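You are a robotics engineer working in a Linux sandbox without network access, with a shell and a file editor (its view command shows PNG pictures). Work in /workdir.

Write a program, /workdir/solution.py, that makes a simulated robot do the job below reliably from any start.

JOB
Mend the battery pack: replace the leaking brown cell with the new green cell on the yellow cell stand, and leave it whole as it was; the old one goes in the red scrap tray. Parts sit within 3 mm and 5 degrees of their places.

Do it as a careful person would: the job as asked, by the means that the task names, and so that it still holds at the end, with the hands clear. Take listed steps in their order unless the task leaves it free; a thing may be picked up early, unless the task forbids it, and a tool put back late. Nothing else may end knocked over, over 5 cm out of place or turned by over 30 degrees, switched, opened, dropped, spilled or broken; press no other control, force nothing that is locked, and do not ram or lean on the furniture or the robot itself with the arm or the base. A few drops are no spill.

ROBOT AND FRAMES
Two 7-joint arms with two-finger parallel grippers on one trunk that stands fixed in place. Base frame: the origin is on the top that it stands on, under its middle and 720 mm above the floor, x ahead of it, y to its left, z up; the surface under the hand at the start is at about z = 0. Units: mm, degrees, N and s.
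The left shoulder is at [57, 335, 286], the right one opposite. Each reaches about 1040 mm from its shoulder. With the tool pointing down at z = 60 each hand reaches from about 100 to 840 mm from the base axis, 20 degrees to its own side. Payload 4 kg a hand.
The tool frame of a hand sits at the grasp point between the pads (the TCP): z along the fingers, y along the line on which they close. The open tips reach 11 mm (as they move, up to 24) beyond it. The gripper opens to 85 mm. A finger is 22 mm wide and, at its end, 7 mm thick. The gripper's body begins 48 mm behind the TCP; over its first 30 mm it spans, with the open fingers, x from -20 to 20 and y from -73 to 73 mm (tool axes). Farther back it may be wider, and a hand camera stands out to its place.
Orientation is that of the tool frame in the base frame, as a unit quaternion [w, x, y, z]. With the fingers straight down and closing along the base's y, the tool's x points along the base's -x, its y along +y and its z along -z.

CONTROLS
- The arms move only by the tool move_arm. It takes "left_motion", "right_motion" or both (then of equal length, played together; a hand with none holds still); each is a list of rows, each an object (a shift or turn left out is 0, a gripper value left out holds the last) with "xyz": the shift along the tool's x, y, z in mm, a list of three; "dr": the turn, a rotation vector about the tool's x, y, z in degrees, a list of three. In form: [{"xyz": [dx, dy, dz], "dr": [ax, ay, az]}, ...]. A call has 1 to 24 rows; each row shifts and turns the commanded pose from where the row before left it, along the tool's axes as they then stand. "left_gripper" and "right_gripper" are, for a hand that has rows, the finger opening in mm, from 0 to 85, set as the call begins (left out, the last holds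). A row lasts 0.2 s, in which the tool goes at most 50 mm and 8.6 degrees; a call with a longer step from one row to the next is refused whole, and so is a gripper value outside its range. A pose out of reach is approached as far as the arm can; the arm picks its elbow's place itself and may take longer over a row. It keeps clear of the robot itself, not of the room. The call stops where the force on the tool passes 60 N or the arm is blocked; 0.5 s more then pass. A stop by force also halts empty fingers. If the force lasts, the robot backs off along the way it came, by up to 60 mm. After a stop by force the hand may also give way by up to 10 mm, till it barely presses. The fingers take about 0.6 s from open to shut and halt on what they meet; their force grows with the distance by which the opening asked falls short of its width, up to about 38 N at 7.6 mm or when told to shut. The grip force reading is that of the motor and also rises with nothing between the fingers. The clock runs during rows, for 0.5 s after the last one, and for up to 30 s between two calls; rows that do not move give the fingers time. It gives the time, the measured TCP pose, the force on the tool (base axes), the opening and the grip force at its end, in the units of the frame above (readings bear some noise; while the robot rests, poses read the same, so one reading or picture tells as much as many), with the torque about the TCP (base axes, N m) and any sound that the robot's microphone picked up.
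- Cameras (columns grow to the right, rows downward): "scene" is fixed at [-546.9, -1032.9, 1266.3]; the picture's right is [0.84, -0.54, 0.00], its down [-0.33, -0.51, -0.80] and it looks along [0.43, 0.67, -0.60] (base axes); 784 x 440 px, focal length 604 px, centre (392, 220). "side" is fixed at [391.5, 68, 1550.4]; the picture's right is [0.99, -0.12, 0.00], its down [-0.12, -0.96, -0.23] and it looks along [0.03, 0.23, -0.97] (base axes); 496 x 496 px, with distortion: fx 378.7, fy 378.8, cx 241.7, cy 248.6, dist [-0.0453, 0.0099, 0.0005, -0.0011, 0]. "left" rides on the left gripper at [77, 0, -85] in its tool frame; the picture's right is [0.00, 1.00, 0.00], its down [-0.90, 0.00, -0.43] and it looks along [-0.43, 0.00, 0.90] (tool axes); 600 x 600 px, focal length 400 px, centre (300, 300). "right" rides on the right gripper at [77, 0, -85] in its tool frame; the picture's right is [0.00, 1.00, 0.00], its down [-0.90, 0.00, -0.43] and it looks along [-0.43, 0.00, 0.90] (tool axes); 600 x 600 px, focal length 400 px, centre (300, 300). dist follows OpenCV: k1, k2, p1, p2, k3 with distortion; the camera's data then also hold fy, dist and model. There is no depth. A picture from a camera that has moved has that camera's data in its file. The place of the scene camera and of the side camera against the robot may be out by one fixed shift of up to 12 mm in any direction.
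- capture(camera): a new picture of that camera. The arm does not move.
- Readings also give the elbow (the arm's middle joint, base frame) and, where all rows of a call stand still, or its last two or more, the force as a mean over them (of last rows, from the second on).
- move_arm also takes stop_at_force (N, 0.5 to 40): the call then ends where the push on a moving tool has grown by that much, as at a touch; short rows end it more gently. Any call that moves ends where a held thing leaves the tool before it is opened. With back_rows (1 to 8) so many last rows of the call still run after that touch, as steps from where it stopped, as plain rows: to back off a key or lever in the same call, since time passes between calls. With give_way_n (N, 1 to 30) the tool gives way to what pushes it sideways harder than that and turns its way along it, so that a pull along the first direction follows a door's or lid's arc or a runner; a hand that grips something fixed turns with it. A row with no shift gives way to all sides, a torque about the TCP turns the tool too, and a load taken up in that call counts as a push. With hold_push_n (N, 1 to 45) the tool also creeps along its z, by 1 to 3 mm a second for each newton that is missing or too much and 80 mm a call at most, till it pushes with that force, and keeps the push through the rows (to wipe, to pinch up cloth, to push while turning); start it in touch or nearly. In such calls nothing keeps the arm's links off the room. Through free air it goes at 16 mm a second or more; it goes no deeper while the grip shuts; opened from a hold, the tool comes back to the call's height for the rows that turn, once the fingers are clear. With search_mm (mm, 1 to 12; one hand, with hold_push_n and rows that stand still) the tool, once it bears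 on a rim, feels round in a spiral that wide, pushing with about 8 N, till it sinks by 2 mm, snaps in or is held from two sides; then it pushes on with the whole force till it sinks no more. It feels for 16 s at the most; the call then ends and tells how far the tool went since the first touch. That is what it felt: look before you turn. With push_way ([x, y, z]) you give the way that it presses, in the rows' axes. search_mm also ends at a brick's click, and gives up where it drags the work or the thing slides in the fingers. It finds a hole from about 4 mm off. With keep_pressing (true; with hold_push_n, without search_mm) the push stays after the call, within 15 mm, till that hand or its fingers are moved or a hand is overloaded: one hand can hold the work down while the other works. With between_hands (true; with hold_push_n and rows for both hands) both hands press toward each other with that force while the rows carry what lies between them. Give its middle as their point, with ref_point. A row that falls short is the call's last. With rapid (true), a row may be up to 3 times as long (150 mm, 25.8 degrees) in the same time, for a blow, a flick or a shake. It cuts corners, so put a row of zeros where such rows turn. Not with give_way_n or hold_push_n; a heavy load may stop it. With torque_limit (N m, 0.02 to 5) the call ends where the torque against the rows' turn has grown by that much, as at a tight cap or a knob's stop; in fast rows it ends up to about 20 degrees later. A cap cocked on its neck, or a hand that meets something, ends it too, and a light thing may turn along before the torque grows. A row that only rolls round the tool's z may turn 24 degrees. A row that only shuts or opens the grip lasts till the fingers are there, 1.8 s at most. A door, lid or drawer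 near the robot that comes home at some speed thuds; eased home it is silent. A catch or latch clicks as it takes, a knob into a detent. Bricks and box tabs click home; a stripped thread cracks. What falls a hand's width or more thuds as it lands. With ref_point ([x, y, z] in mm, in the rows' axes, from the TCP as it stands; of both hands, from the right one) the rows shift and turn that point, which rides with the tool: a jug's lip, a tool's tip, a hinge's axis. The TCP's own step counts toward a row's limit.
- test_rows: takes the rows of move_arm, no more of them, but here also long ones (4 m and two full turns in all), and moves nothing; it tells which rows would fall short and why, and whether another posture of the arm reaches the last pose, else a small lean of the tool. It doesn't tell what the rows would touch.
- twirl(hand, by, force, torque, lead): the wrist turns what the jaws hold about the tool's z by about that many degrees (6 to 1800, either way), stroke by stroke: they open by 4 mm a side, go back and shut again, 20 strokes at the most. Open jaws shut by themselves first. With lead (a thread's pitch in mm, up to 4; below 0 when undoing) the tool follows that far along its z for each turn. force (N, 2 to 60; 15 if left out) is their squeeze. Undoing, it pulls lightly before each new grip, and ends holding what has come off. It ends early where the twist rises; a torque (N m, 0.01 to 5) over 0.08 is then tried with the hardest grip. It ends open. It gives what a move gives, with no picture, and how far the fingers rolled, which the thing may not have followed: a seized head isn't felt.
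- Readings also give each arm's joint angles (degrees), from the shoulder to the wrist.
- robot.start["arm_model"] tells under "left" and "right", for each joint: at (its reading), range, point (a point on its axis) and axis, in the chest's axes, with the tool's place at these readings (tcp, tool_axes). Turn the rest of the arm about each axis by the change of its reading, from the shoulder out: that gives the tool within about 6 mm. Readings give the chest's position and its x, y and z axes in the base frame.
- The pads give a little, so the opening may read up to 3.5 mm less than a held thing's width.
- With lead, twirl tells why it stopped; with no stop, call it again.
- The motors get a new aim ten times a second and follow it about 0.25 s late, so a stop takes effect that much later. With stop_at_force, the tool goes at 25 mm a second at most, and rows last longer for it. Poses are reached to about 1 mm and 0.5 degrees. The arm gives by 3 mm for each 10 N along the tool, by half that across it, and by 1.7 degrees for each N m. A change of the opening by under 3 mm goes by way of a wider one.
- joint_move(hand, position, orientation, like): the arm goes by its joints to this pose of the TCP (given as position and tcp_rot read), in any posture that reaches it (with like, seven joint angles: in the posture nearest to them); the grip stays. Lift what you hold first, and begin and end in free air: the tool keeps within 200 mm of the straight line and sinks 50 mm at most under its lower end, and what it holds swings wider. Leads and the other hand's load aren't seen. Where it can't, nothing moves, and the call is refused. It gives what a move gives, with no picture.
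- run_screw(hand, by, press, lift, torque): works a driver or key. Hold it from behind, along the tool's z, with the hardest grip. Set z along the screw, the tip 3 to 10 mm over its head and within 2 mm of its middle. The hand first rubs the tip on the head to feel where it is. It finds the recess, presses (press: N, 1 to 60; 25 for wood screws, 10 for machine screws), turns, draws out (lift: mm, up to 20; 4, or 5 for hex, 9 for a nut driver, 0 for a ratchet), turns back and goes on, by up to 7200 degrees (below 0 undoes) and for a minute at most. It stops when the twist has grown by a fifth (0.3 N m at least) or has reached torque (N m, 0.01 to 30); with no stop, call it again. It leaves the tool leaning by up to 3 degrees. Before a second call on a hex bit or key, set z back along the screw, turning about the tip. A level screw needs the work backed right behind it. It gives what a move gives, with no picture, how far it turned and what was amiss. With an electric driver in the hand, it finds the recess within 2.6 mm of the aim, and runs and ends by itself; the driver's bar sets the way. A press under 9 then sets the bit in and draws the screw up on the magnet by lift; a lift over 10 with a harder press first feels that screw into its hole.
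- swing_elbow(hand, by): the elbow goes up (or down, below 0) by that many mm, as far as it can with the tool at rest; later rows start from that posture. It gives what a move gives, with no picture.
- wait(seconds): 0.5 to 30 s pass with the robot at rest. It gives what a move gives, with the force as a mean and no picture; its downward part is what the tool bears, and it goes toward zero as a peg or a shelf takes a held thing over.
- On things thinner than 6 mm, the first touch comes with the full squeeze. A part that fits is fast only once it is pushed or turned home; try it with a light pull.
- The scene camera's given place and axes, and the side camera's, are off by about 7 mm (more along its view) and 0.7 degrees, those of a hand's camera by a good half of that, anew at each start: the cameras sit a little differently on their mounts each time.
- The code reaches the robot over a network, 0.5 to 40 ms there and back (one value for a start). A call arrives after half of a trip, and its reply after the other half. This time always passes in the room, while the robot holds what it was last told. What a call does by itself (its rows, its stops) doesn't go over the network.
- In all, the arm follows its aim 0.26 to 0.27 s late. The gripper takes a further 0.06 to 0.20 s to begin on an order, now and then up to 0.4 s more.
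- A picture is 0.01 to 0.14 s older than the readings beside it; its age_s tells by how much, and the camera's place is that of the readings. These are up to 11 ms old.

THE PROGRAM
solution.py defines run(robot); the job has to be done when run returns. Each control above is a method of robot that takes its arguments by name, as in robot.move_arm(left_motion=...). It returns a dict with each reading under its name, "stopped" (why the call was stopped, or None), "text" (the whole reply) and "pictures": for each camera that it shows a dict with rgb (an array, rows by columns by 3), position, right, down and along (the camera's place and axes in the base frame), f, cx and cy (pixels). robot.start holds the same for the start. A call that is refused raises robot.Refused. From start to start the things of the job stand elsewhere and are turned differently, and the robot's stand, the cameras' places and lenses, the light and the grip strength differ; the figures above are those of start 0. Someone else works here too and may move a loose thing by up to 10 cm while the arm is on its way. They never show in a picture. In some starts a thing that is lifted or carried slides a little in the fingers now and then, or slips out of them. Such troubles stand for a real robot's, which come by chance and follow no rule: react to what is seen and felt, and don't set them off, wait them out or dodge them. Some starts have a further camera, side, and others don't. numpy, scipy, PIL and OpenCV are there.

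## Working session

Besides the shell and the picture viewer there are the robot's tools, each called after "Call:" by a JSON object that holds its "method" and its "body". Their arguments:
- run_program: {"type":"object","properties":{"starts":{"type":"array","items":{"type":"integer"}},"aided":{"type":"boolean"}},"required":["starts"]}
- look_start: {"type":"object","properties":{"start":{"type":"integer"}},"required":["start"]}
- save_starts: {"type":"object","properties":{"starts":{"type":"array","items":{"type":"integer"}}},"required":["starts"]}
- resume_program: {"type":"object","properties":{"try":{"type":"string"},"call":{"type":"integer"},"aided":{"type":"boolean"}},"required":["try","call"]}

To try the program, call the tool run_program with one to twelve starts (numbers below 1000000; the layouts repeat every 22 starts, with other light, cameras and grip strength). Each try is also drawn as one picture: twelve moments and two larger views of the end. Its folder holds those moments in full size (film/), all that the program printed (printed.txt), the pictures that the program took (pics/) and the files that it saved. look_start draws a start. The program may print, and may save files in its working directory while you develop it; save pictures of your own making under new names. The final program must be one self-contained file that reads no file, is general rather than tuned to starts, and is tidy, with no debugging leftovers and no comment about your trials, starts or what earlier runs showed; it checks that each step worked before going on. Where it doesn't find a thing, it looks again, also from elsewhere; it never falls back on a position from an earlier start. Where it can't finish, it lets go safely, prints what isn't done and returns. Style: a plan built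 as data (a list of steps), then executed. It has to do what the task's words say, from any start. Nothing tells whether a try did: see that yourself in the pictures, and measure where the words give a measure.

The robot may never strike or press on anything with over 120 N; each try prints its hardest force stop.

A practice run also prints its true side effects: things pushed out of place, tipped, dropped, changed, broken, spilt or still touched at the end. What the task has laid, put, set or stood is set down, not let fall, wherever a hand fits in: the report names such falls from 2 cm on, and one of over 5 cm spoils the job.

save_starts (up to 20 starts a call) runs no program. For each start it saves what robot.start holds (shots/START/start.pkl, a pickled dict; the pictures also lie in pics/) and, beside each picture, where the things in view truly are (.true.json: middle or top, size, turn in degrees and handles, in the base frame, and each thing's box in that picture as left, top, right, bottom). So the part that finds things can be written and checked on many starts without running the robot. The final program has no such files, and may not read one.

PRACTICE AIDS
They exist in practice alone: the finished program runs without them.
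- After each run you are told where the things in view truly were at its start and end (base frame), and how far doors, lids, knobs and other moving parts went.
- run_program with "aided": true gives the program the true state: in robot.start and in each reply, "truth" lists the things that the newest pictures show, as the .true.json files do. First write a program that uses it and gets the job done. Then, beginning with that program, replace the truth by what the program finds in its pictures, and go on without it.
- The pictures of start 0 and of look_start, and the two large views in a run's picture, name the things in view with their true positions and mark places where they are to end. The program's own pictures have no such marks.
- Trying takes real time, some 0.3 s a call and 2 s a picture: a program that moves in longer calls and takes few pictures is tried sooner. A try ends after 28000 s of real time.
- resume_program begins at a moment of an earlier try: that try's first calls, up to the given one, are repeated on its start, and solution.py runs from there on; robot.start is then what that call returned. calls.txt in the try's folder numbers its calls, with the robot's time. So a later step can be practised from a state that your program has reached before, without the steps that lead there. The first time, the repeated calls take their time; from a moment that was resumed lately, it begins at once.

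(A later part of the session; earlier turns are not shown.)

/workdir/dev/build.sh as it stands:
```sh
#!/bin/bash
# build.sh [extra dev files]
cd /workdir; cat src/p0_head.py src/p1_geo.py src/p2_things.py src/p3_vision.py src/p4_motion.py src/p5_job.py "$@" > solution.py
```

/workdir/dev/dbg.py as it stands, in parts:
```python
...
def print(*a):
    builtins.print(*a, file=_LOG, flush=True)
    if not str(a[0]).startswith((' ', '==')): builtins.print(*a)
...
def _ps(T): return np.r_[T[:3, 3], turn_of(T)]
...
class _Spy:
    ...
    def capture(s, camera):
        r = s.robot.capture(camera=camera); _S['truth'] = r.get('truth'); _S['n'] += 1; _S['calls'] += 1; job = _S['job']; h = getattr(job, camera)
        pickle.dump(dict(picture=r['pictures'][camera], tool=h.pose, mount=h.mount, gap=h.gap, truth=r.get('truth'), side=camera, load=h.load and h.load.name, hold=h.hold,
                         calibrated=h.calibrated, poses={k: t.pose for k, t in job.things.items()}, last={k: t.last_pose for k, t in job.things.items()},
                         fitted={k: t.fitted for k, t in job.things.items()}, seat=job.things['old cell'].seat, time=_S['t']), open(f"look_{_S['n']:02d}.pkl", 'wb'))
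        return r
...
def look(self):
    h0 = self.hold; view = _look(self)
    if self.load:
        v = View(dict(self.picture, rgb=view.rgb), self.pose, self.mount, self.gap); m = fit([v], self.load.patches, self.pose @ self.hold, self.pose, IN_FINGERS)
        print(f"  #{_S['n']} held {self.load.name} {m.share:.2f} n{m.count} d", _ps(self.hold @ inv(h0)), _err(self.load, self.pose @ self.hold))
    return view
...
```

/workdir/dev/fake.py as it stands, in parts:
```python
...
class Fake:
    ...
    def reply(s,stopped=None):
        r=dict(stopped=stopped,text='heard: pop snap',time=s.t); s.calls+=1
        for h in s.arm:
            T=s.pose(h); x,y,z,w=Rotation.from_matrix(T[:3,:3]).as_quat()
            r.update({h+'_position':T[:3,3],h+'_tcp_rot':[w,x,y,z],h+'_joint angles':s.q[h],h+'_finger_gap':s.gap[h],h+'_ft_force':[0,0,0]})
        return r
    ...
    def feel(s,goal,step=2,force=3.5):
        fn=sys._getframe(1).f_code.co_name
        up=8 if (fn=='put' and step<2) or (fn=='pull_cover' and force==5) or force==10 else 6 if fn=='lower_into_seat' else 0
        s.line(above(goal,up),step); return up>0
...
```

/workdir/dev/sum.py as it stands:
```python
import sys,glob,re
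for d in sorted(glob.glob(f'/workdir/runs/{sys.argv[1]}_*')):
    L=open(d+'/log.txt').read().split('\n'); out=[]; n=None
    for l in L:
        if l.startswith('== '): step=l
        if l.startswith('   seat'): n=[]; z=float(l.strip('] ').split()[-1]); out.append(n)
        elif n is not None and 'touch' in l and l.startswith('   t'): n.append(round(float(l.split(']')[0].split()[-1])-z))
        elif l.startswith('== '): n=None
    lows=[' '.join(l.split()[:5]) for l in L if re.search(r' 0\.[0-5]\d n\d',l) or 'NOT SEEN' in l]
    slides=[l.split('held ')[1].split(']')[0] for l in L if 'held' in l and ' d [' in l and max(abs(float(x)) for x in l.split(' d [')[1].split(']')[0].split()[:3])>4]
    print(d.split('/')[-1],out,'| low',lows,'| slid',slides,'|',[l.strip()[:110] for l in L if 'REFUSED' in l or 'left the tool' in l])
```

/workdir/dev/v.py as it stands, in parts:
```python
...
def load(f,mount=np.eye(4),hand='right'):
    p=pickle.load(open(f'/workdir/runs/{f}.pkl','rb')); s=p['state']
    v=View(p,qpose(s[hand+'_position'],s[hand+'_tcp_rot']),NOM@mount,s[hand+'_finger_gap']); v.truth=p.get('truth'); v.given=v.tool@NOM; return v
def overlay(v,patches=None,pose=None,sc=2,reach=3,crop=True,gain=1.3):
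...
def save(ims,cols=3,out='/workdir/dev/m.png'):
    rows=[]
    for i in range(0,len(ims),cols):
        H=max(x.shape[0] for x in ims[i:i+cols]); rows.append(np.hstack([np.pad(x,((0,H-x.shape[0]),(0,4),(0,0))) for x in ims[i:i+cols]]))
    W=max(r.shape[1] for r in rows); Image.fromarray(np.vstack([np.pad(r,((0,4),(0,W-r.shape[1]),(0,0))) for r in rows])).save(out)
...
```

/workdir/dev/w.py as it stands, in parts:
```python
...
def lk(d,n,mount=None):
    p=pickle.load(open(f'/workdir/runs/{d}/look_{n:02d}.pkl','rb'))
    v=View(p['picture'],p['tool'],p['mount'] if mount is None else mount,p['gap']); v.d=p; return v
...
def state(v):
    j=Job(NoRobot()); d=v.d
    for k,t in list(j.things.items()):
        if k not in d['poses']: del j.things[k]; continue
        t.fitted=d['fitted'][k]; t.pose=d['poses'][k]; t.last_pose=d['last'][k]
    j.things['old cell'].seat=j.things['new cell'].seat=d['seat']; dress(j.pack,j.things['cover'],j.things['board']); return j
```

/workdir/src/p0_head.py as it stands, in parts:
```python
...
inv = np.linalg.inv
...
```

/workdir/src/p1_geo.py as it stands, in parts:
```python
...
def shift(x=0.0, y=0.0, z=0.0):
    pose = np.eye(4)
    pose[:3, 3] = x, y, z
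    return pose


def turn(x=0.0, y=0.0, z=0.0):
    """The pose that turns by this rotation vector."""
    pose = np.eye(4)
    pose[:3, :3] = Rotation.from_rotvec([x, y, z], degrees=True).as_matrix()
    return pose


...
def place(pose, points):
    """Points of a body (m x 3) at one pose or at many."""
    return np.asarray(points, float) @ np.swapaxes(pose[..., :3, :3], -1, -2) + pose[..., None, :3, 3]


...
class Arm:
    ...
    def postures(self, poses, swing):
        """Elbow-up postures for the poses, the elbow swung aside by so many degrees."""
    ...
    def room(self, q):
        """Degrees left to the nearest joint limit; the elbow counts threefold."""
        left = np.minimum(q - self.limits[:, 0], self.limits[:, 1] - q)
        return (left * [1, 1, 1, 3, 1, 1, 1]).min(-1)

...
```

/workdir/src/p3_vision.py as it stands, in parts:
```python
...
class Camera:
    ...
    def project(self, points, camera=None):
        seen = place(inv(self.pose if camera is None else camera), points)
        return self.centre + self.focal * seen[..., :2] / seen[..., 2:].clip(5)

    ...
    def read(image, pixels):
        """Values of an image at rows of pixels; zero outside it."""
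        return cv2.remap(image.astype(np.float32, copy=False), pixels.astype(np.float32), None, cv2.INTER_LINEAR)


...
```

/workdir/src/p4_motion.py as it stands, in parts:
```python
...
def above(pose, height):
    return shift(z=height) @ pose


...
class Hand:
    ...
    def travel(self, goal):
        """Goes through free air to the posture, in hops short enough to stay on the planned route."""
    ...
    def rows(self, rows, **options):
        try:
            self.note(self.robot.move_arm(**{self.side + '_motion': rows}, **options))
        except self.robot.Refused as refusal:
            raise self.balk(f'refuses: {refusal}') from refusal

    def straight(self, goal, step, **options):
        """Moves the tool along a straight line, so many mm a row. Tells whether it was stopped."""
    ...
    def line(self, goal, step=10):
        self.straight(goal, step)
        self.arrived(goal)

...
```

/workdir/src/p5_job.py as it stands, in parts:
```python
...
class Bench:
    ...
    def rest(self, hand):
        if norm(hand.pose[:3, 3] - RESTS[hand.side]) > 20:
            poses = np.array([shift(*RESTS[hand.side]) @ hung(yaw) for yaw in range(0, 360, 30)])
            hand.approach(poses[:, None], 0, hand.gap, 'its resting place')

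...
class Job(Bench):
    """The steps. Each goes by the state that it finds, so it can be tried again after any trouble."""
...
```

```bash
cd /workdir && sed -n '/fit the new cell t/,$p' runs/030_start4/log.txt | cut -c1-220
```

```text
== fit the new cell t238 c113
  #21 new cell 1.00 n90 [ 124.2 -106.5   32.5] err [ 0.2  0.5 -0.5] yaw -13.6/-178.0 tilt 0.0/0
  #22 new cell 0.87 n123 [ 124.4 -106.7   32.5] err [ 0.4  0.3 -0.5] yaw -10.7/-178.0 tilt 0.0/0
   grasp right new cell gap 18.3 tcp [ 124.3 -106.2   61.6] lean 13 F[ 0.1  0.1 -0.2]
  #23 held new cell 0.67 n83 d [-0.9 -0.2  0.6  0.   0.5 -0. ] [ 123.  -105.2   79.4] err [ 0.  -0.2 -0.6] yaw -91.6/-178.0 tilt 0.5/0
  #24 held new cell 0.74 n94 d [ 2.   0.   1.5  0.1 -0.6 -0. ] [109.7 162.8 132.8] err [-0.3 -0.2  0.8] yaw 164.9/87.0 tilt 0.6/1
  #24 pack 0.92 n305 [117.3 212.4  39. ] err [ 0.3 -0.6 -0. ] yaw -15.2/-15.0 tilt 0.0/0
   seat [122.5 211.1  67.8]
   t278 c130 right [121.2 212.   92.9] F[-0.9  0.5  0.3] gap 18.2 touch
  #25 held new cell 0.43 n70 d [ 9.4  0.1 -1.   0.  16.2 -0. ] [138.6 207.1  61.6] err [17.6 -4.9  0.6] yaw 164.4/87.0 tilt 15.9/0
   t282 c133 right [114.9 213.7  92.5] F[ 0.5 -0.2 -0.3] gap 18.2 touch
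  #26 held new cell 0.54 n90 d [ 7.8 -2.1 -8.7  0.9 -6.1 -0.4] [131.1 212.   60.6] err [ 4.1 -1.  23.6] yaw 165.1/-15.0 tilt 6.0/0
   t286 c136 right [104.2 213.6  94.1] F[-0.2 -0.2  0.2] gap 18.2 touch
  #27 held new cell 0.53 n92 d [ 0.8 -0.8 -0.3  0.5  1.9 -0.2] [125.3 211.   64.5] err [26.3 -4.   1.5] yaw 164.9/87.0 tilt 1.6/10
   t288 c139 right [100.3 213.2  93.8] F[0.1 0.1 1. ] gap 18.2 touch
  #28 held new cell 0.56 n95 d [ 0.3  0.5 -0.4  0.  -1.  -0. ] [120.6 210.   63.7] err [ 2.6 -1.  26.7] yaw 164.8/-16.0 tilt 0.6/0
   t292 c142 right [104.  216.1  92. ] F[1.3 0.2 0.5] gap 18.2 touch
  #29 held new cell 0.59 n114 d [ 6.3  3.1 23.7 -0.4  1.   0.2] [120.3 210.   38.3] err [ 2.3 -1.   1.3] yaw 164.8/-16.0 tilt 1.0/0
  #30 new cell 1.00 n29 [118.  210.5  36.3] err [ 0.  -0.5 -0.7] yaw -15.2/-16.0 tilt 0.0/1
fit the new cell: the new cell is not in its seat
== fit the new cell t300 c149
  #31 new cell 0.76 n101 [ 28.9 236.9  38.2] err [ 0.9 -0.1  1.2] yaw -5.7/-17.0 tilt 0.1/0
fit the new cell: no grasp takes the new cell to its place
== fit the new cell t313 c153
  #32 new cell 0.77 n80 [ 28.  236.5  38.2] err [ 0.  -0.5  1.2] yaw -3.5/-17.0 tilt 0.1/0
  #33 new cell NOT SEEN
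fit the new cell: the new cell is not where it was
  #34 new cell NOT SEEN
  #35 new cell 0.54 n31 [ 49.8 236.9   9. ] err [ -1.2   6.9 -28. ] yaw -15.1/-16.0 tilt 90.0/0
== fit the new cell t336 c167
  #36 new cell NOT SEEN
fit the new cell: the new cell is not where it was
  #37 new cell 1.00 n27 [118.5 210.5  35.7] err [ 0.5 -0.5 -1.3] yaw -15.2/-16.0 tilt 0.0/1
== fit the new cell t354 c174
== fit the contact board t354 c174
  #38 board 0.88 n162 [ 90.2 125.4   7. ] err [0.2 0.4 0. ] yaw 0.1/0.0 tilt 0.0/0
  #39 board 0.99 n159 [ 37.1 131.8   7. ] err [ 0.1 -0.2  0. ] yaw 0.1/0.0 tilt 0.0/0
  #40 board 0.99 n226 [ 37.6 131.4   7. ] err [ 0.6 -0.6  0. ] yaw 0.1/0.0 tilt 0.0/0
   grasp right board gap 15.9 tcp [ 43.1 131.3  28.6] lean 12 F[-0.3 -0.1  0.1]
  #41 held board 1.00 n161 d [ 0.1  0.1 -0.6 -0.1 -0.2 -0.2] [ 37.  131.9  54. ] err [-0.  -0.1  1. ] yaw 0.3/0.0 tilt 0.2/1
  #42 held board 1.00 n159 d [ 0.  0. -0. -0. -0. -0.] [111.1 141.7 109.6] err [ 0.1 -0.3  0.6] yaw -14.9/-15.0 tilt 0.1/0
  #42 pack NOT SEEN
fit the contact board: the pack is not where it was
  #43 held board 0.96 n153 d [-0.   0.   0.   0.  -0.1 -0. ] [123.5 208.4 235.9] err [0.5 0.4 0.9] yaw -14.8/-15.0 tilt 11.8/12
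  #43 pack NOT SEEN
  #44 held board 0.97 n156 d [ 0.  -0.  -0.1 -0.   0.1  0. ] [126.9  95.1 382.1] err [-0.1  0.1  1.1] yaw 160.1/160.0 tilt 11.8/12
  #44 pack 0.90 n198 [ 89.7 219.   39. ] err [-0.3 -0.  -0. ] yaw -16.4/-16.0 tilt 0.0/0
== fit the contact board t392 c195
  #45 held board 0.94 n151 d [-0.1  0.  -0.   0.   0.   0. ] [115.1 125.4  51.6] err [0.1 0.4 0.6] yaw 180.0/-180.0 tilt 0.2/1
   t404 c201 right [110.9 124.4  28.7] F[-0.3  0.   0.3] gap 15.9 touch
  #46 board 0.86 n160 [116.1 124.2   7. ] err [0.1 0.2 0. ] yaw 179.8/180.0 tilt 0.0/0
  #47 board 0.84 n188 [116.2 124.5   7. ] err [ 0.2  0.5 -0. ] yaw 179.8/180.0 tilt 0.0/0
   grasp right board gap 16.0 tcp [108.  124.4  29.3] lean 24 F[ 0.2  0.1 -0.1]
  #48 held board 0.99 n148 d [-0.2  0.1 -0.5  0.  -0.2  0.1] [114.9 123.9  52.8] err [-0.1 -0.1  0.8] yaw 179.7/180.0 tilt 0.2/0
  #49 held board 0.99 n150 d [ 0.   0.   0.1 -0.   0.1 -0. ] [ 81.7 148.2 108.7] err [-0.3  0.2  0.7] yaw -16.1/-16.0 tilt 0.3/0
  #49 pack 0.86 n309 [ 90.2 218.7  39. ] err [ 0.2 -0.3 -0. ] yaw -16.4/-16.0 tilt 0.0/0
   seat [ 81.2 221.5  97.8]
   t439 c222 right [ 81.2 221.8  98.5] F[-1.1 -0.6  0.3] gap 16.0 touch
  #50 board 0.83 n136 [ 73.1 224.   76.7] err [0.1 0.  0.7] yaw -16.1/-16.0 tilt 2.9/0
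== fit the cover t444 c226
  #51 cover 0.99 n487 [ 339.9 -176.4   31. ] err [-0.1  0.6 -0. ] yaw 29.5/29.0 tilt 0.0/0
  #52 cover 0.96 n441 [ 339.8 -176.4   31. ] err [-0.2  0.6 -0. ] yaw 29.4/29.0 tilt 0.0/0
   grasp right cover gap 41.9 tcp [ 372.8 -158.2   58. ] lean 12 F[-0.3  0.1  0.4]
  #53 held cover 0.87 n366 d [ 0.1  0.3 -0.4  0.   0.4 -0. ] [ 340.2 -175.1   76.2] err [ 1.2 -0.1  0.2] yaw 29.5/29.0 tilt 0.5/0
  #54 held cover 0.90 n155 d [-6.8 -0.2 10.4  0.2 28.2 -0.5] [ 56.5 135.  110. ] err [0.5 0.  2. ] yaw -16.3/-16.0 tilt 28.2/28
  #54 pack 0.83 n372 [ 90.5 219.2  39. ] err [ 0.5  0.2 -0. ] yaw -16.7/-16.0 tilt 0.0/0
   seat [121.1 209.9  91.1]
   t483 c247 right [121.4 209.8 140.5] F[-0.9  0.1 -0.7] gap 42.0 touch
  #55 held cover 0.87 n142 d [-1.2  0.2  0.9 -0.   4.1  0. ] [ 74.5 223.7 107.4] err [ 1.5 -0.3  1.4] yaw -16.7/-17.0 tilt 3.8/3
   t486 c250 right [121.8 209.9 133.2] F[-0.1 -0.3  0.7] gap 42.0 touch
  #56 held cover 0.87 n142 d [-0.  0. -0. -0. -0. -0.] [ 73.2 224.4 103. ] err [ 1.2 -0.6  1. ] yaw -16.6/-17.0 tilt 0.4/0
   t493 c253 right [123.8 209.   92.5] F[-0.6 -0.5  0.6] gap 42.0 touch heard: snap
  #57 cover 0.77 n354 [ 73.8 224.5  60.7] err [-0.2  0.5 -0.3] yaw -16.9/-17.0 tilt 0.2/0
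== press the cover home and try it t502 c259
  #58 pack 0.92 n622 [ 91.  219.1  39. ] err [ 1.   0.1 -0. ] yaw -16.7/-17.0 tilt 0.0/0
   grasp right cover gap 42.2 tcp [114.1 211.8  90.4] lean 24 F[0.  0.2 0.1]
   t515 c266 right [114.1 211.8  90.4] F[0.2 0.  0.6] gap 42.2 touch
   weight 3.82
   t521 c269 right [114.2 212.5  90.4] F[-0.4  0.4  0.2] gap 42.2 touch
== take the hands away t524 c271
The pack is mended.
```

```bash
cd /workdir && sed -n '/fit the contact board t/,$p' runs/030_start61/log.txt | cut -c1-200; sed -n '/^def overlay/,$p' dev/v.py | head -60
```

```text
== fit the contact board t246 c133
  #26 board 0.99 n183 [ 13.7 176.    7. ] err [-0.3  1.  -0. ] yaw -89.4/-89.0 tilt 0.0/0
  #27 board 0.88 n207 [ 14.2 174.9   7. ] err [ 0.2 -0.1 -0. ] yaw -89.4/-89.0 tilt 0.0/0
   grasp right board gap 16.3 tcp [ 14.4 174.7  26.5] lean 0 F[-0.   0.   0.1]
  #28 held board 1.00 n167 d [ 0.1 -0.1 -0.5  0.1 -0.7 -0.1] [ 14.5 175.3  54.5] err [-0.5 -0.7  0.5] yaw -89.4/-89.0 tilt 0.7/0
  #29 held board 0.89 n149 d [-0.   0.  -0.2  0.   0.2 -0.1] [197.8 151.7 108.9] err [-0.2 -0.3  0.9] yaw -109.2/-109.0 tilt 0.2/1
  #29 pack 0.96 n339 [125.7 157.   39. ] err [-0.3 -1.   0. ] yaw -109.2/-109.0 tilt 0.0/0
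   seat [131.5 173.3  94.8]
   t278 c152 right [132.  173.5  95.8] F[1.2 0.  1.1] gap 16.3 touch
  #30 board 0.91 n222 [132.  173.7  77.6] err [ 0.  -0.3  1.6] yaw -109.0/-109.0 tilt 0.0/0
== fit the cover t282 c156
  #31 cover 0.96 n473 [ 364.8 -200.9   31. ] err [-0.2  0.1  0. ] yaw 180.0/-180.0 tilt 0.0/0
  #32 cover 0.81 n450 [ 364.3 -201.1   31. ] err [-0.7 -0.1  0. ] yaw -180.0/-180.0 tilt 0.0/0
   grasp right cover gap 42.1 tcp [ 364.3 -201.2   57.3] lean 0 F[ 0.  -0.   0.4]
  #33 held cover 0.63 n347 d [-0.5 -0.  -0.6 -0.2 -0.7 -0.1] [ 364.7 -200.9   76.4] err [-0.3  0.1  0.4] yaw -179.9/-180.0 tilt 0.7/0
  #34 held cover 0.69 n376 d [-2.  -0.  -0.2 -0.1  0.6  0. ] [217.  145.5 132.7] err [-0.   1.5  0.7] yaw -109.3/-109.0 tilt 0.6/1
  #34 pack 0.86 n365 [125.5 157.5  39. ] err [-0.5 -0.5  0. ] yaw -109.0/-109.0 tilt 0.0/0
   seat [130.5 171.7  86.5]
   t318 c178 right [130.1 172.8 127.7] F[ 0.1 -0.2 -0.1] gap 42.1 touch
  #35 held cover 0.67 n365 d [ 0.3 -0.   0.2 -0.  -0.2 -0. ] [130.7 175.2 102. ] err [0.7 2.2 1. ] yaw -109.0/-109.0 tilt 0.8/0
   t321 c181 right [130.4 170.7 128.6] F[-0.4 -0.6 -0.8] gap 42.1 touch
  #36 held cover 0.65 n353 d [-0.1  0.   0.   0.1 -0.   0. ] [131.1 172.7 102.8] err [0.1 1.7 0.8] yaw -109.0/-109.0 tilt 0.1/1
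   t324 c184 right [130.6 171.6 128.3] F[-0.4 -0.1  1. ] gap 42.1 touch
  #37 held cover 0.65 n356 d [ 1.2 -0.  -0.  -0.1 -0.2 -0. ] [130.9 172.7 102.6] err [-0.1  0.7  0.6] yaw -109.0/-109.0 tilt 0.3/0
   t327 c187 right [130.9 174.  128.7] F[ 0.1 -0.1  0.3] gap 42.1 touch
  #38 held cover 0.65 n358 d [-1.1 -0.   0.   0.   0.2 -0. ] [131.7 175.8 103. ] err [ 0.7  1.8 -0. ] yaw -109.0/-109.0 tilt 0.4/1
   t330 c190 right [131.2 171.1 128.2] F[ 0.  -0.4  1.2] gap 42.1 touch
  #39 held cover 0.65 n356 d [-0.   0.  -0.   0.1 -0.   0. ] [131.9 173.2 102.5] err [0.9 1.2 0.5] yaw -109.1/-109.0 tilt 0.1/0
   t333 c193 right [130.5 173.1 128.8] F[ 0.4 -0.4 -0.6] gap 42.1 touch
  #40 held cover 0.64 n352 d [ 0.1 -0.   0.  -0.  -0.   0. ] [131.1 175.  103.1] err [1.1 2.  0.1] yaw -109.0/-109.0 tilt 0.3/1
   t336 c196 right [129.7 169.7 128.5] F[1.  0.3 1. ] gap 42.1 touch
  #41 held cover 0.65 n353 d [-0.2 -0.   0.   0.   0.   0. ] [130.4 171.7 102.7] err [0.4 1.7 0.7] yaw -109.1/-109.0 tilt 0.2/0
   t343 c199 right [131.2 173.8  87.7] F[ 0.8  0.4 -1.9] gap 42.1 touch heard: snap
  #42 cover 0.94 n508 [130.9 173.9  61.5] err [-0.1 -0.1  0.5] yaw -109.2/-109.0 tilt 0.5/0
== press the cover home and try it t347 c203
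  #43 pack 0.97 n731 [125.3 157.7  39. ] err [-0.7 -0.3  0. ] yaw -109.2/-109.0 tilt 0.0/0
   grasp right cover gap 42.2 tcp [131.7 174.4  86.9] lean 1 F[-0.3  0.1  0.4]
   t358 c210 right [131.7 174.4  86.9] F[-0.1 -0.4  0. ] gap 42.2 touch
   weight 3.78
   t363 c213 right [131.5 173.9  86.9] F[ 0.4 -0.3  0. ] gap 42.2 touch
== take the hands away t366 c215
The pack is mended.
def overlay(v,patches=None,pose=None,sc=2,reach=3,crop=True,gain=1.3):
    im=cv2.resize((v.rgb*gain).clip(0,255).astype(np.uint8),None,fx=sc,fy=sc,interpolation=cv2.INTER_CUBIC)
    cs=cv2.findContours(cv2.resize(v.free.astype(np.uint8),None,fx=sc,fy=sc),cv2.RETR_LIST,cv2.CHAIN_APPROX_NONE)[0]; cv2.drawContours(im,cs,-1,(0,255,255),1)
    if patches is None: return im
    E=v.edges(patches,pose,reach); P=v.project(place(pose,E[:,:3]))
    for p,e in zip(P,E):
        m=((p-e[5:7])*e[3:5]).sum()
        c=(255,0,0) if e[7]==0 else (0,255,0) if abs(m)<1 else (255,255,0)
        cv2.circle(im,tuple((((p+.5)*sc-.5)*16).astype(int)),12,c,-1,cv2.LINE_AA,4)
    if crop and len(P):
        lo=((P.min(0)-15)*sc).clip(0).astype(int);hi=((P.max(0)+15)*sc).astype(int); im=im[lo[1]:hi[1],lo[0]:hi[0]]
    return im
def save(ims,cols=3,out='/workdir/dev/m.png'):
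    rows=[]
    for i in range(0,len(ims),cols):
        H=max(x.shape[0] for x in ims[i:i+cols]); rows.append(np.hstack([np.pad(x,((0,H-x.shape[0]),(0,4),(0,0))) for x in ims[i:i+cols]]))
    W=max(r.shape[1] for r in rows); Image.fromarray(np.vstack([np.pad(r,((0,4),(0,W-r.shape[1]),(0,0))) for r in rows])).save(out)
PAL=dict(purple=(200,0,200),red=(255,0,0),brown=(150,80,0),yellow=(255,255,0),green=(0,255,0),blue=(0,0,255),table=(120,110,80),paper=(220,220,220),dark=(50,50,70))
def classes(v):
    im=np.zeros(v.rgb.shape,np.uint8)
    for k in ['dark','table','paper','purple','red','brown','yellow','green','blue']: im[v.maps[k]>.5]=PAL[k]
    im[~v.free]//=2; im[~v.free]+=np.array([0,40,40],np.uint8); return im
def ps(T): return np.r_[T[:3,3],turn_of(T)]
ON=np.array([20,20,0,0,0,20.])
```

```bash
cd /workdir && cat > dev/t.py <<'E'
exec(open('/workdir/dev/w.py').read())
ims=[]
for d,n in [('030_start10',24),('030_start10',25),('030_start10',26),('030_start10',27),('030_start4',24),('030_start4',25)]:
    v=lk(d,n); j=state(v); t=j.things['new cell']
    im=overlay(v,None)
    pose=v.d['tool']@v.d['hold']
    for _,pts in t.patches:
        P=v.project(place(pose,pts)); h=cv2.convexHull(((P+.5)*2-.5).astype(np.int32)); cv2.polylines(im,[h],True,(255,0,0),1)
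    ims.append(im[500:1200,350:850])
save(ims,3)
E
python dev/t.py
```

```text
(no output)
```

View /workdir/dev/m.png

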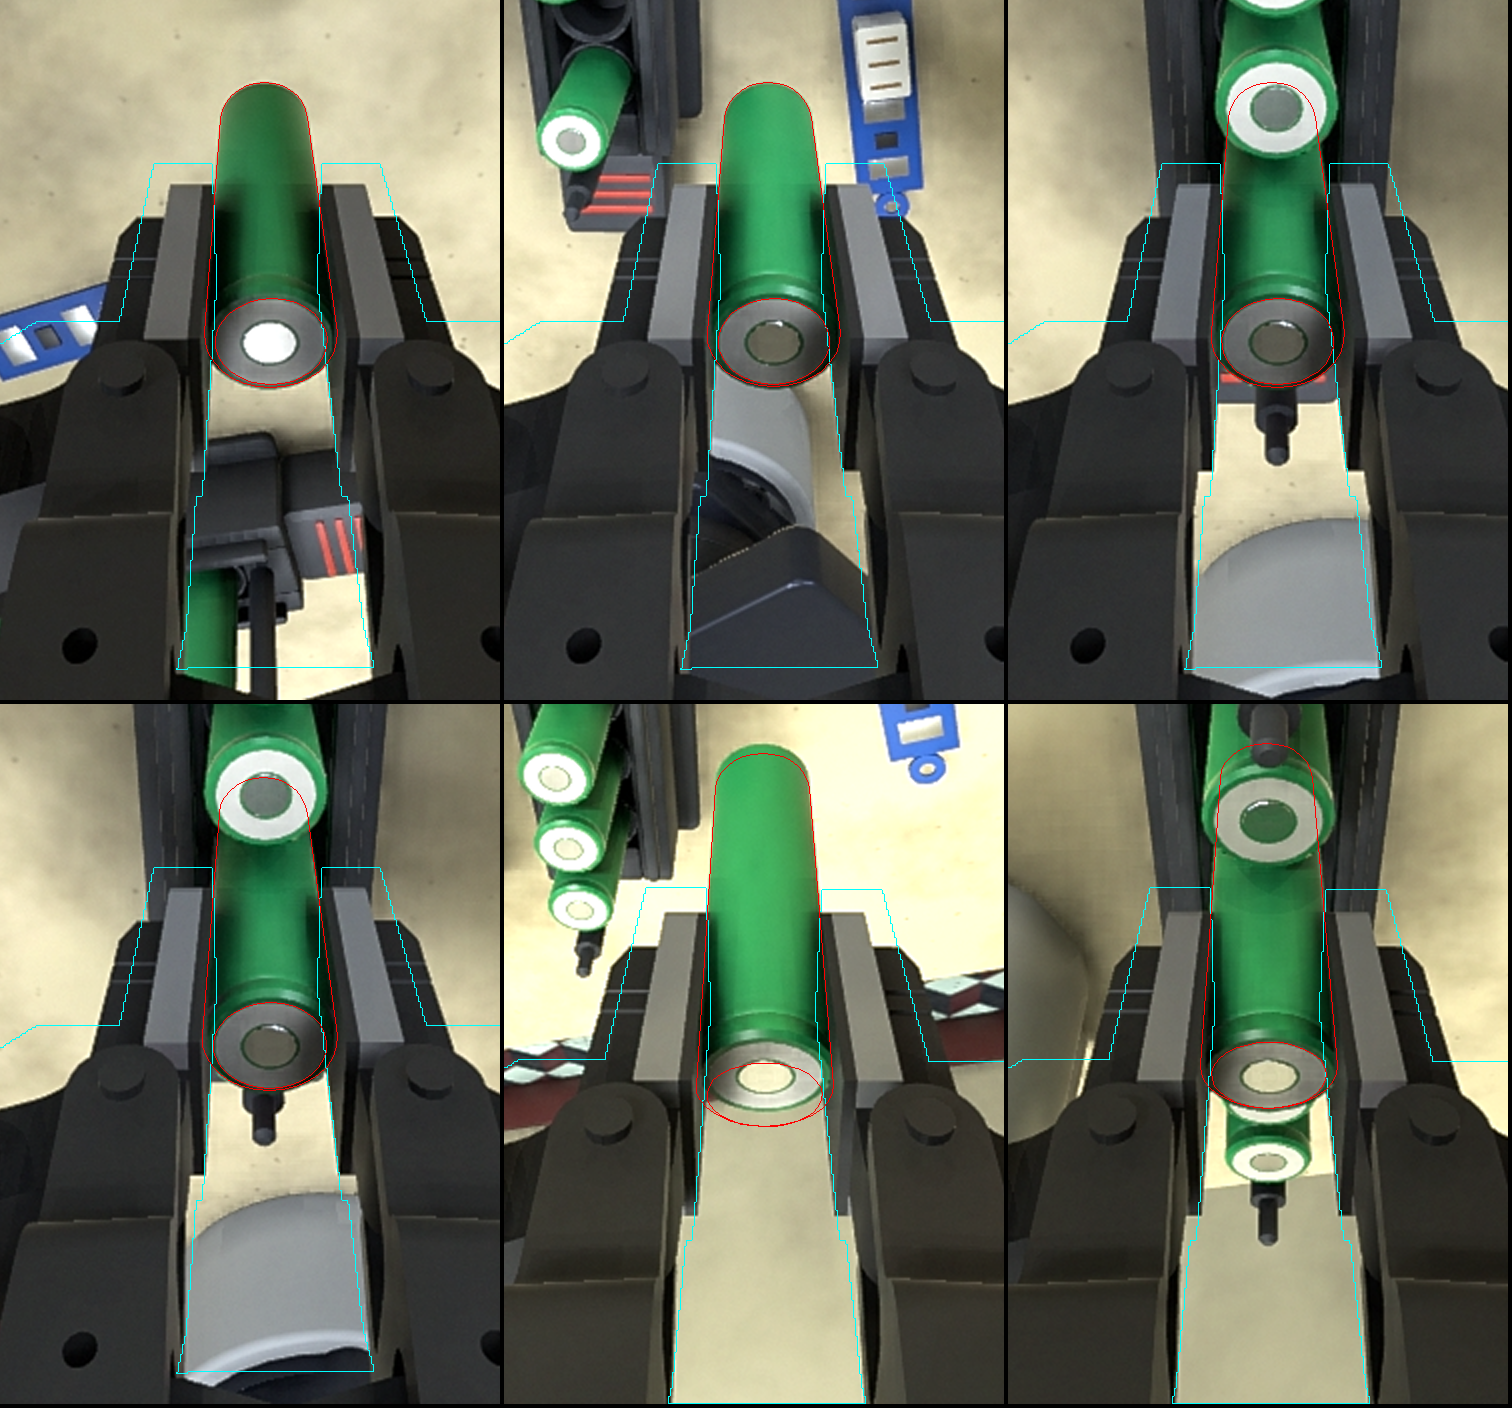

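```bash
cd /workdir && for r in 022 023 025 028 030; do python dev/sum.py $r | cut -d'|' -f1; done; head -c 1500 runs/030_start61/calls.txt; grep -h -A1 '^   seat' runs/02[2358]_*/log.txt runs/030*/log.txt | grep -v '^--' | paste - - | sed 's/[][]/ /g' | awk '{printf "%.1f %.1f %.1f | ", $8-$2, $9-$3, $10-$4} NR%6==0{print ""}'
```

```text
022_start1 [[0], [1], [42, 42, 42, 1]] 
022_start4 [[0], [1], [41, 41, 1]] 
022_start7 [[1], [1], [42, 42, 42, 1]] 
022_start8 [[25, 0], [1], [41, 41, 0]] 
023_start24 [[0], [1], [41, 41, 41, 42, 41, 41, 42, 1]] 
023_start28 [[0], [0], [41, 42, 41, 41, 41, 41, 0]] 
023_start31 [[0], [1], [40, 41, 41, 41, 41, 41, 0]] 
023_start32 [[0], [2], [0]] 
023_start34 [] 
023_start35 [[1], [4, 4, 4, 4, 4, 4, 4, 4], [1], [41, 41, 42, 41, 1]] 
023_start36 [[0], [0], [41, 41, 42, 41, 0]] 
023_start38 [] 
025_start44 [[1], [2], [1]] 
025_start45 [[25, 0], [1], [41, 40, 0]] 
025_start46 [[0], [1]] 
025_start47 [[0], [1], [0]] 
025_start49 [[0], [1], [46, 4]] 
025_start51 [[1], [2], [1]] 
025_start55 [[0], [0], [0]] 
025_start56 [] 
025_start60 [[1], [2], [8, 2]] 
025_start61 [[0], [1], [41, 40, 42, 0]] 
028_start46 [[0], [1], [1]] 
028_start56 [[1], [2], [1]] 
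028_start60 [[0], [1], [40, 1]] 
028_start61 [[0], [0], [0]] 
030_start10 [[24, 26, 26, 26, 26, 26, 26, 25], [0], [1], [0]] 
030_start12 [[0], [1], [0]] 
030_start4 [[25, 25, 26, 26, 24], [1], [49, 42, 1]] 
030_start60 [[0], [1], [1]] 
030_start61 [[0], [1], [41, 42, 42, 42, 42, 42, 42, 1]] 
1 1.3 s move_arm
2 2.4 s move_arm
3 3.1 s move_arm
4 4.1 s move_arm
5 5.8 s joint_move
6 7.6 s joint_move
7 9.9 s joint_move
8 9.9 s capture
9 12.7 s joint_move
10 12.7 s capture
11 14.8 s joint_move
12 16.8 s joint_move
13 16.8 s capture
14 19.0 s joint_move
15 19.0 s capture
16 24.2 s joint_move
17 24.2 s capture
18 30.2 s joint_move
19 30.2 s capture
20 31.8 s joint_move
21 31.8 s capture
22 35.7 s joint_move
23 35.7 s capture
24 38.1 s joint_move
25 38.1 s capture
26 41.6 s move_arm
27 42.9 s move_arm
28 48.6 s joint_move
29 53.0 s joint_move
30 56.4 s joint_move
31 59.1 s joint_move
32 60.9 s joint_move
33 63.4 s joint_move
34 65.8 s joint_move
35 67.6 s joint_move
36 69.8 s joint_move
37 71.8 s joint_move
38 71.8 s capture
39 75.8 s move_arm
40 77.4 s move_arm
41 81.6 s move_arm
42 82.8 s move_arm
43 85.9 s move_arm
44 87.4 s move_arm
45 90.5 s move_arm
46 90.6 s capture
47 93.1 s move_arm
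48 97.3 s joint_move
49 99.6 s joint_move
50 101.8 s joint_move
51 104.1 s joint_move
52 106.0 s joint_move
53 107.9 s joint_move
54 109.8 s joint_move
55 111.9 s joint_move
56 113.9 s joint_move
57 116.3 s joint_move
58 117.3 s joint_move
59 117.3 s capture
60 118.5 s move_arm
61 120.8 s move_arm
62 123.2 s move_arm
63 124.1 s move_arm
64 125.6 s move_arm
65 127.7 s joint_move
66 130.0 s joint_move
67 132.0 s joint_move
68 133.4 s joint_move
69 135.9 s joint_move
70 138.5 s joint_move
71 140.7 s move_arm
72 143.1 s joint_move
73 144.8 s joint_move
74 146.8 s joint_move
75 146.8 s cap-1.4 -1.6 0.0 | -0.3 -0.5 1.1 | 0.9 -0.7 41.5 | -1.9 0.5 0.4 | 0.4 0.6 0.9 | 0.3 -0.1 41.0 | 
-1.0 -0.7 0.7 | -0.1 -0.1 0.9 | -0.3 0.2 41.7 | 1.1 -1.6 25.4 | 0.0 0.2 0.6 | -0.4 0.1 41.0 | 
1.5 -1.3 0.2 | 0.0 -0.5 1.2 | 0.2 0.0 41.1 | 2.0 0.0 -0.2 | 0.5 0.7 0.4 | 0.2 -0.2 41.1 | 
0.6 0.8 -0.5 | 0.4 -0.8 0.8 | 0.1 -0.4 40.3 | -0.5 1.0 0.1 | 0.1 -0.2 1.7 | 0.3 -0.3 0.4 | 
0.3 -0.1 0.9 | -0.1 0.1 4.4 | 0.4 0.0 0.9 | 0.1 0.3 41.1 | -1.1 1.7 0.4 | -0.1 0.2 0.5 | 
0.3 0.6 41.2 | -0.2 -0.6 0.8 | -0.6 0.0 1.6 | 0.1 -0.1 0.7 | -0.5 -0.2 24.7 | 0.0 -0.4 0.9 | 
-0.2 0.5 40.7 | 0.3 0.3 0.3 | -0.1 0.5 0.9 | -1.0 1.0 0.4 | 1.0 0.2 1.2 | -0.2 -0.1 0.5 | 
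0.1 -0.9 0.2 | 0.2 0.3 1.4 | 0.1 0.0 46.1 | -0.8 -0.4 1.1 | 0.4 0.0 1.5 | 0.0 -0.1 1.0 | 
-0.2 -0.7 -0.4 | 0.4 0.4 0.2 | 0.4 -0.4 -0.1 | -0.8 -0.1 1.4 | 0.0 0.5 2.2 | 0.2 0.6 7.7 | 
-0.2 -0.2 -0.1 | -0.2 0.0 0.6 | -0.1 -0.4 41.0 | 0.9 -0.1 0.2 | 0.3 -0.5 0.9 | 0.1 -0.7 0.8 | 
-0.1 0.4 0.7 | 0.2 0.2 1.5 | 0.7 -0.3 0.9 | -0.2 0.2 0.3 | -0.1 0.3 1.2 | -0.3 -0.2 40.5 | 
1.0 -0.3 -0.3 | -0.3 0.4 0.4 | 0.2 -0.6 0.1 | 0.0 0.5 24.2 | -0.6 0.3 0.5 | 0.0 -0.5 1.1 | 
-0.4 0.2 0.5 | -0.1 0.6 -0.5 | 0.3 0.4 0.7 | 0.3 0.0 0.4 | -1.3 0.9 25.1 | 0.0 0.3 0.7 | 
0.3 -0.1 49.4 | 0.3 0.5 0.5 | 0.0 -0.3 1.0 | -0.5 -0.2 1.1 | 0.0 -0.2 0.4 | 0.5 0.2 1.0 | 
-0.4 1.1 41.2 | 
```

```bash
cd /workdir && cat dev/x3.py; echo ------; cat dev/x4.py; echo -----; cat dev/x5.py; sed -n 168,182p runs/030_start61/calls.txt; python - <<'E'
import pickle
p=pickle.load(open('/workdir/runs/030_start61/look_35.pkl','rb'))
for t in p['truth']: print(t)
E
```

```text
def run(robot):
    st = pickle.load(open('/workdir/shots/12/start.pkl', 'rb')) if False else None
    [robot.start.setdefault(k, v) for k, v in ARM.items()]; robot.start['pictures'] = {s: robot.capture(camera=s)['pictures'][s] for s in ('left', 'right')}
    job = Job(robot); h = job.right
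    for k, p in POSES.items():
        if k in job.things: job.things[k].pose = None if p is None else np.array(p)
    for k in ('cover', 'board', 'old cell'):
        p = job.things[k].pose; job.set_fitted(job.things[k], False); job.things[k].pose = p
    job.things['new cell'].pose = None
    print('q', h.q, h.pose[:3, 3], h.gap)
    jm = robot.joint_move
    for tr in range(4):
        points = place(job.pack.pose, job.pack.points(20))
        poses, costs = job.views_of(points.mean(0), 230, yaw_of(h.pose))
        _, n, goal = h.best(poses[:, None], costs, h.gap)
        stops = h.route(goal); print('route', stops)
        q0 = h.q
        for share in (1, .5, .25):
            node = stops[0]; hops = int(np.max(np.abs(node - q0) / ([40] * 6 + [120]))) + 1
            q = q0 + (node - q0) / hops * share
            pose = h.arm.forward(q[None])[0][0]
            x, y, z, w = Rotation.from_matrix(pose[:3, :3]).as_quat().tolist()
            print('hop', q, pose[:3, 3], np.min(h.clearance(np.linspace(q0, q, 10), h.gap, True), 1), h.arm.room(q))
            try:
                h.call(robot.joint_move, hand='right', position=pose[:3, 3].tolist(), orientation=[w, x, y, z], like=q.tolist()); print('ok', h.q); return
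            except Trouble as t: print(t)
------

from numpy import array
ARM={'arm_model': {'left': {'at': [18.86, 31.02, 62.99, 82.4, -27.54, 83.15, -136.07], 'range': [[-175.0, 175.0], [-126.0, 126.0], [-175.0, 175.0], [2.0, 145.0], [-175.0, 175.0], [-117.0, 117.0], [-175.0, 175.0]], 'point': [[60.0, 330.0, -128.3], [61.7, 335.1, 0.0], [166.4, 306.1, 180.3], [272.7, 266.7, 357.7], [425.4, 406.0, 330.0], [501.2, 478.8, 317.5], [501.4, 478.8, 150.0]], 'axis': [[0.0, 0.0, -1.0], [0.3233, 0.9463, 0.0], [0.4877, -0.1666, 0.857], [-0.5757, 0.6766, 0.4592], [0.715, 0.689, -0.1186], [-0.6938, 0.7201, 0.0], [0.0005, 0.0005, -1.0]], 'slides': [False, False, False, False, False, False, False], 'tcp': [501.5, 478.9, 8.0], 'tool_axes': [[-1.0, 0.0, -0.0005], [0.0, 1.0, 0.0005], [0.0005, 0.0005, -1.0]]}, 'right': {'at': [37.6, 17.64, -6.56, 89.23, 2.06, 73.32, 135.58], 'range': [[-175.0, 175.0], [-126.0, 126.0], [-175.0, 175.0], [2.0, 145.0], [-175.0, 175.0], [-117.0, 117.0], [-175.0, 175.0]], 'point': [[60.0, -330.0, -128.3], [63.3, -334.3, 0.0], [117.7, -300.4, 200.5], [163.8, -256.9, 401.2], [301.9, -112.5, 341.4], [374.2, -41.4, 310.8], [373.9, -41.4, 143.4]], 'axis': [[0.0, 0.0, 1.0], [-0.6101, 0.7923, 0.0], [-0.2402, -0.1849, -0.953], [-0.6924, 0.7207, 0.0346], [-0.6836, -0.6705, 0.2883], [-0.7002, 0.7139, 0.0001], [0.001, 0.0008, 1.0]], 'slides': [False, False, False, False, False, False, False], 'tcp': [373.7, -41.5, 1.3], 'tool_axes': [[-1.0, -0.0004, 0.001], [-0.0004, 1.0, -0.0008], [-0.001, -0.0008, -1.0]]}}, 'chest position': [0.0, 0.1, 285.8], 'chest axes': [[1.0, 0.0004, 0.0], [-0.0004, 1.0, 0.0], [0.0, 0.0, 1.0]]}
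POSES={'leaflet': [[0.8762740190233169, 0.00863371613216049, 0.48173571855372443, 232.02823862328017], [-0.007565783120214722, 0.9999627287783028, -0.004159324467819568, 129.75857966795], [-0.48175367410171527, 0.0, 0.8763066800438635, 0.0], [0.0, 0.0, 0.0, 1.0]], 'pack': [[0.29001561887465915, 0.9570219123973853, 0.0, 145.28183630305244], [-0.9570219123973855, 0.29001561887465904, 0.0, 126.91620113110932], [0.0, 0.0, 0.9999999999999999, -1.4210854715202004e-14], [0.0, 0.0, 0.0, 1.0]], 'tray': [[0.0030908969132590366, -0.9999952231667267, 0.0, 59.122649989642404], [0.9999952231667267, 0.003090896913259036, 0.0, -170.6763038402217], [0.0, 0.0, 1.0, 0.0], [0.0, 0.0, 0.0, 1.0]], 'stand': [[0.3627246042535544, -0.931896379147973, 0.0, 158.15676323293758], [0.9318963791479731, 0.3627246042535543, 0.0, -112.35565970601776], [0.0, 0.0, 1.0, 2.220446049250313e-16], [0.0, 0.0, 0.0, 1.0]], 'cover': [[1.0, 0.0, 0.0, 330.0], [0.0, 1.0, 0.0, -200.0], [0.0, 0.0, 1.0, 0.0], [0.0, 0.0, 0.0, 1.0]], 'board': [[0.5000000000000002, 0.8660254037844385, 0.0, 30.0], [-0.8660254037844385, 0.5000000000000002, 0.0, 150.0], [0.0, 0.0, 1.0, 0.0], [0.0, 0.0, 0.0, 1.0]], 'old cell': [[1.3817859370205507e-16, -0.7827779933389195, 0.6223010631071544, 27.340059497192193], [1.7381163027494915e-16, 0.6223010631071544, 0.7827779933389194, -212.03378836056964], [-0.9999999999999999, 0.0, 2.2204460492503128e-16, 8.999999999999964], [0.0, 0.0, 0.0, 1.0]], 'new cell': [[-4.063356339386788e-16, -0.4927936100902508, -0.8701462278572597, 207.52838533904483], [2.3012178590952857e-16, -0.8701462278572597, 0.4927936100902508, -240.87444180404322], [-1.0, 0.0, 4.66973964754502e-16, 8.999999999999984], [0.0, 0.0, 0.0, 1.0]]}
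-----

def run(robot):
    job = Job(robot); job.get_ready(); job.survey(); job.calibrate()
    L, R = job.left, job.right
    n = 0
    for gap, yaws in ((0, (0, 90, 180)), (42, (0, 270)), (66, (180, 45))):
        L.fingers(gap)
        for yaw in yaws:
            try:
                L.approach((shift(230, 60, 330) @ hung(yaw))[None, None], 0, gap, 'x')
                target = np.array([230, 60, 420.])
                if n == 0:
                    tool = hung(90, -62)
                    seen = place(tool @ R.mount, [(0, -50, 330)])[0]
                    pose = shift(*(target - seen)) @ tool
                    tool = hung(270, 62)
                    seen = place(tool @ R.mount, [(0, -50, 330)])[0]
                    R.approach(np.array([pose, shift(*(target - seen)) @ tool])[:, None], np.array([100, 0]), 85, 'y')
                n += 1
                v = R.look(); pickle.dump((L.q, L.gap, L.arm.spheres(L.q[None], L.gap), L.pose, _S['n']), open(f'other_{n}.pkl', 'wb'))
            except Trouble as t: print(t)
168 300.6 s move_arm
169 303.5 s move_arm
170 303.5 s capture
171 306.2 s joint_move
172 308.1 s joint_move
173 310.9 s joint_move
174 313.1 s joint_move
175 313.1 s capture
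176 314.8 s joint_move
177 315.6 s move_arm
178 318.5 s move_arm
179 318.5 s capture
180 319.9 s move_arm
181 321.4 s move_arm
182 321.4 s capture
{'name': 'battery pack case', 'centre': [126.0, 158.0, 39.0], 'size': [181.0, 58.0, 78.0], 'yaw': -109.0, 'tilt': 0, 'foot_top_z': [0.0, 78.0]}
{'name': 'green cell', 'centre': [124.0, 152.0, 37.0], 'size': [18.0, 18.0, 65.0], 'yaw': -102.0, 'tilt': 0, 'foot_top_z': [4.0, 69.0]}
{'name': 'pack cover', 'centre': [130.0, 173.0, 101.0], 'size': [146.0, 42.0, 62.0], 'yaw': -109.0, 'tilt': 0, 'foot_top_z': [70.0, 133.0]}
{'name': 'red scrap tray', 'top': [60.0, -170.0, 3.0], 'size': [100.0, 70.0], 'yaw': -90.0}
{'name': 'leaflet', 'centre': [351.0, 135.0, 133.0], 'size': [420.0, 193.0, 265.0], 'yaw': -85.0, 'tilt': 0, 'foot_top_z': [0.0, 265.0]}
{'name': 'spares drawer', 'centre': [56.0, 120.0, -164.0], 'handles': [[-115.0, 120.0, -130.0]], 'moves': 'slides', 'axis': [-1.0, 0.0, 0.0], 'now': 0.0, 'shut_open': [0.0, 280.0]}
{'name': 'yellow cell stand', 'centre': [180.0, -125.0, 10.0], 'size': [56.0, 56.0, 20.0], 'yaw': -90.0, 'tilt': 0, 'foot_top_z': [0.0, 20.0]}
{'name': 'red scrap tray', 'centre': [60.0, -170.0, 12.0], 'size': [110.0, 80.0, 24.0], 'yaw': -90.0, 'tilt': 0, 'foot_top_z': [0.0, 24.0]}
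```

```bash
cd /workdir && cat > dev/x6.py <<'E'

def _goto(hand, pose):
    best = None
    for sw in (0, -20, 20, -40, 40, -60, 60):
        q, ok = hand.arm.postures(pose[None], sw)
        if ok[0] and hand.arm.room(q)[0] > 3 and hand.room(q)[0] > 10:
            hand.travel(q[0]); return True
    return False
def _face(job, thing, name):
    L, R = job.left, job.right
    for roll in (0, 180, 90, 270):
        if _goto(R, shift(250, -60, 400) @ turn(x=-90) @ turn(z=roll)): break
    for k, off in enumerate([(0, 0, 0), (0, 0, 25), (20, 0, 0)]):
      for roll in (0, 180, 90, 270):
        tool = turn(x=90) @ turn(z=roll)
        tool = turn(x=-off[2], z=off[0]) @ tool @ turn(y=25)
        seen = place(tool @ L.mount, [(0, -30, 215)])[0]
        if _goto(L, shift(*((R.pose @ R.hold)[:3, 3] - seen)) @ tool):
            pic = job.left.robot.robot.capture(camera='left')['pictures']['left']
            pickle.dump((pic, R.pose @ R.hold), open(f'under_{name}_{k}.pkl', 'wb')); break
    job.rest(L)
_lis0 = Job.lower_into_seat
def probe(self, thing, seat):
    hand = self.right
    catch = {'cover': 41, 'new cell': 25}.get(thing.name)
    q0 = hand.q
    if thing.name != 'new cell':
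        _face(self, thing, thing.name); hand.travel(q0); hand.look()
    if catch:
        P = self.pack.pose
        offs = [(x, 0) for x in (0, .8, 1.6, 2.4, 3.2, -.8, -1.6, -2.4, -3.2)] + [(0, y) for y in ((1, 2, 3, 4, -1, -2, -3, -4) if catch > 30 else (.8, 1.6, 2.4, -.8, -1.6, -2.4))]
        def rel(): return _ps(inv(seat) @ hand.pose @ hand.hold) if not thing.is_cell else np.r_[(inv(P) @ hand.pose @ hand.hold)[:3, 3] - thing.seat[:3, 3], 0]
        for x, y in offs:
            goal = shift(*P[:3, :3] @ (x, y, 0)) @ seat @ inv(hand.hold)
            hand.line(above(goal, catch + 5), 2); a = rel()
            hand.rows([{'xyz': [0, 0, 0]}] * 4); f0 = hand.force; t0 = np.array(hand.reply['right_ft_torque'])
            t = hand.feel(above(goal, catch - 6)); b = rel()
            if t: hand.straight(above(hand.aim, -1.5), 1)
            hand.rows([{'xyz': [0, 0, 0]}] * 4); f = hand.force - f0; tq = np.array(hand.reply['right_ft_torque']) - t0
            print(f'  probe {thing.name} {x} {y} before {a} after {b} touch {t} F {P[:3, :3].T @ f} T {P[:3, :3].T @ tq * 1000} pressed {rel()}')
            if x == 0 and y == 0: print('   ', hand.reply['text'])
            hand.line(above(hand.aim, catch + 5 - rel()[2]), 2)
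    _lis0(self, thing, seat)
Job.lower_into_seat = probe
E
dev/build.sh dev/dbg.py dev/x6.py
```

```text
(no output)
```

Call:
{"method": "run_program", "body": {"starts": [61], "aided": true}}

```text
start 61: the program ran to its end; ended at 578 s after 372 calls; force stops 0; side effects: none; picture: runs/031_start61/film.png
truly, at the start (base frame, mm): battery pack case middle [127.0, 157.0, 39.0], turned -109.0 degrees; green cell middle [160.0, 3.0, 33.0], turned -153.0 degrees; pack cover middle [132.0, 174.0, 61.0], turned -109.0 degrees; red scrap tray top [60.0, -170.0, 3.0], turned -90.0 degrees; leaflet middle [351.0, 135.0, 133.0], turned -85.0 degrees; yellow cell stand middle [180.0, -125.0, 10.0], turned -90.0 degrees
truly, at the end (base frame, mm): battery pack case middle [126.0, 156.0, 39.0], turned -110.0 degrees; green cell middle [125.0, 151.0, 37.0], turned -81.0 degrees; pack cover middle [132.0, 173.0, 61.0], turned -110.0 degrees; leaking brown cell middle [51.0, -192.0, 12.0], turned -41.0 degrees; red scrap tray top [60.0, -170.0, 3.0], turned -90.0 degrees; alcohol bottle cap middle [280.0, -660.0, 117.0], turned 90.0 degrees; parts washing cup middle [320.0, -560.0, 25.0], turned 90.0 degrees; cleaning alcohol bottle middle [280.0, -660.0, 58.0], turned 90.0 degrees; dusting brush middle [148.0, -515.0, 4.0], turned 10.0 degrees; blackened fuse middle [150.0, -400.0, 3.0], turned 100.0 degrees
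truly, parts that move: spares drawer slides from 0 (shut) to 280 (open) mm: 0 at the start, 0 to 0 on the way, 0 at the end; tool drawer slides from 0 (shut) to 280 (open) mm: 0 at the start, 0 to 0 on the way, 0 at the end
The pack is mended.
```

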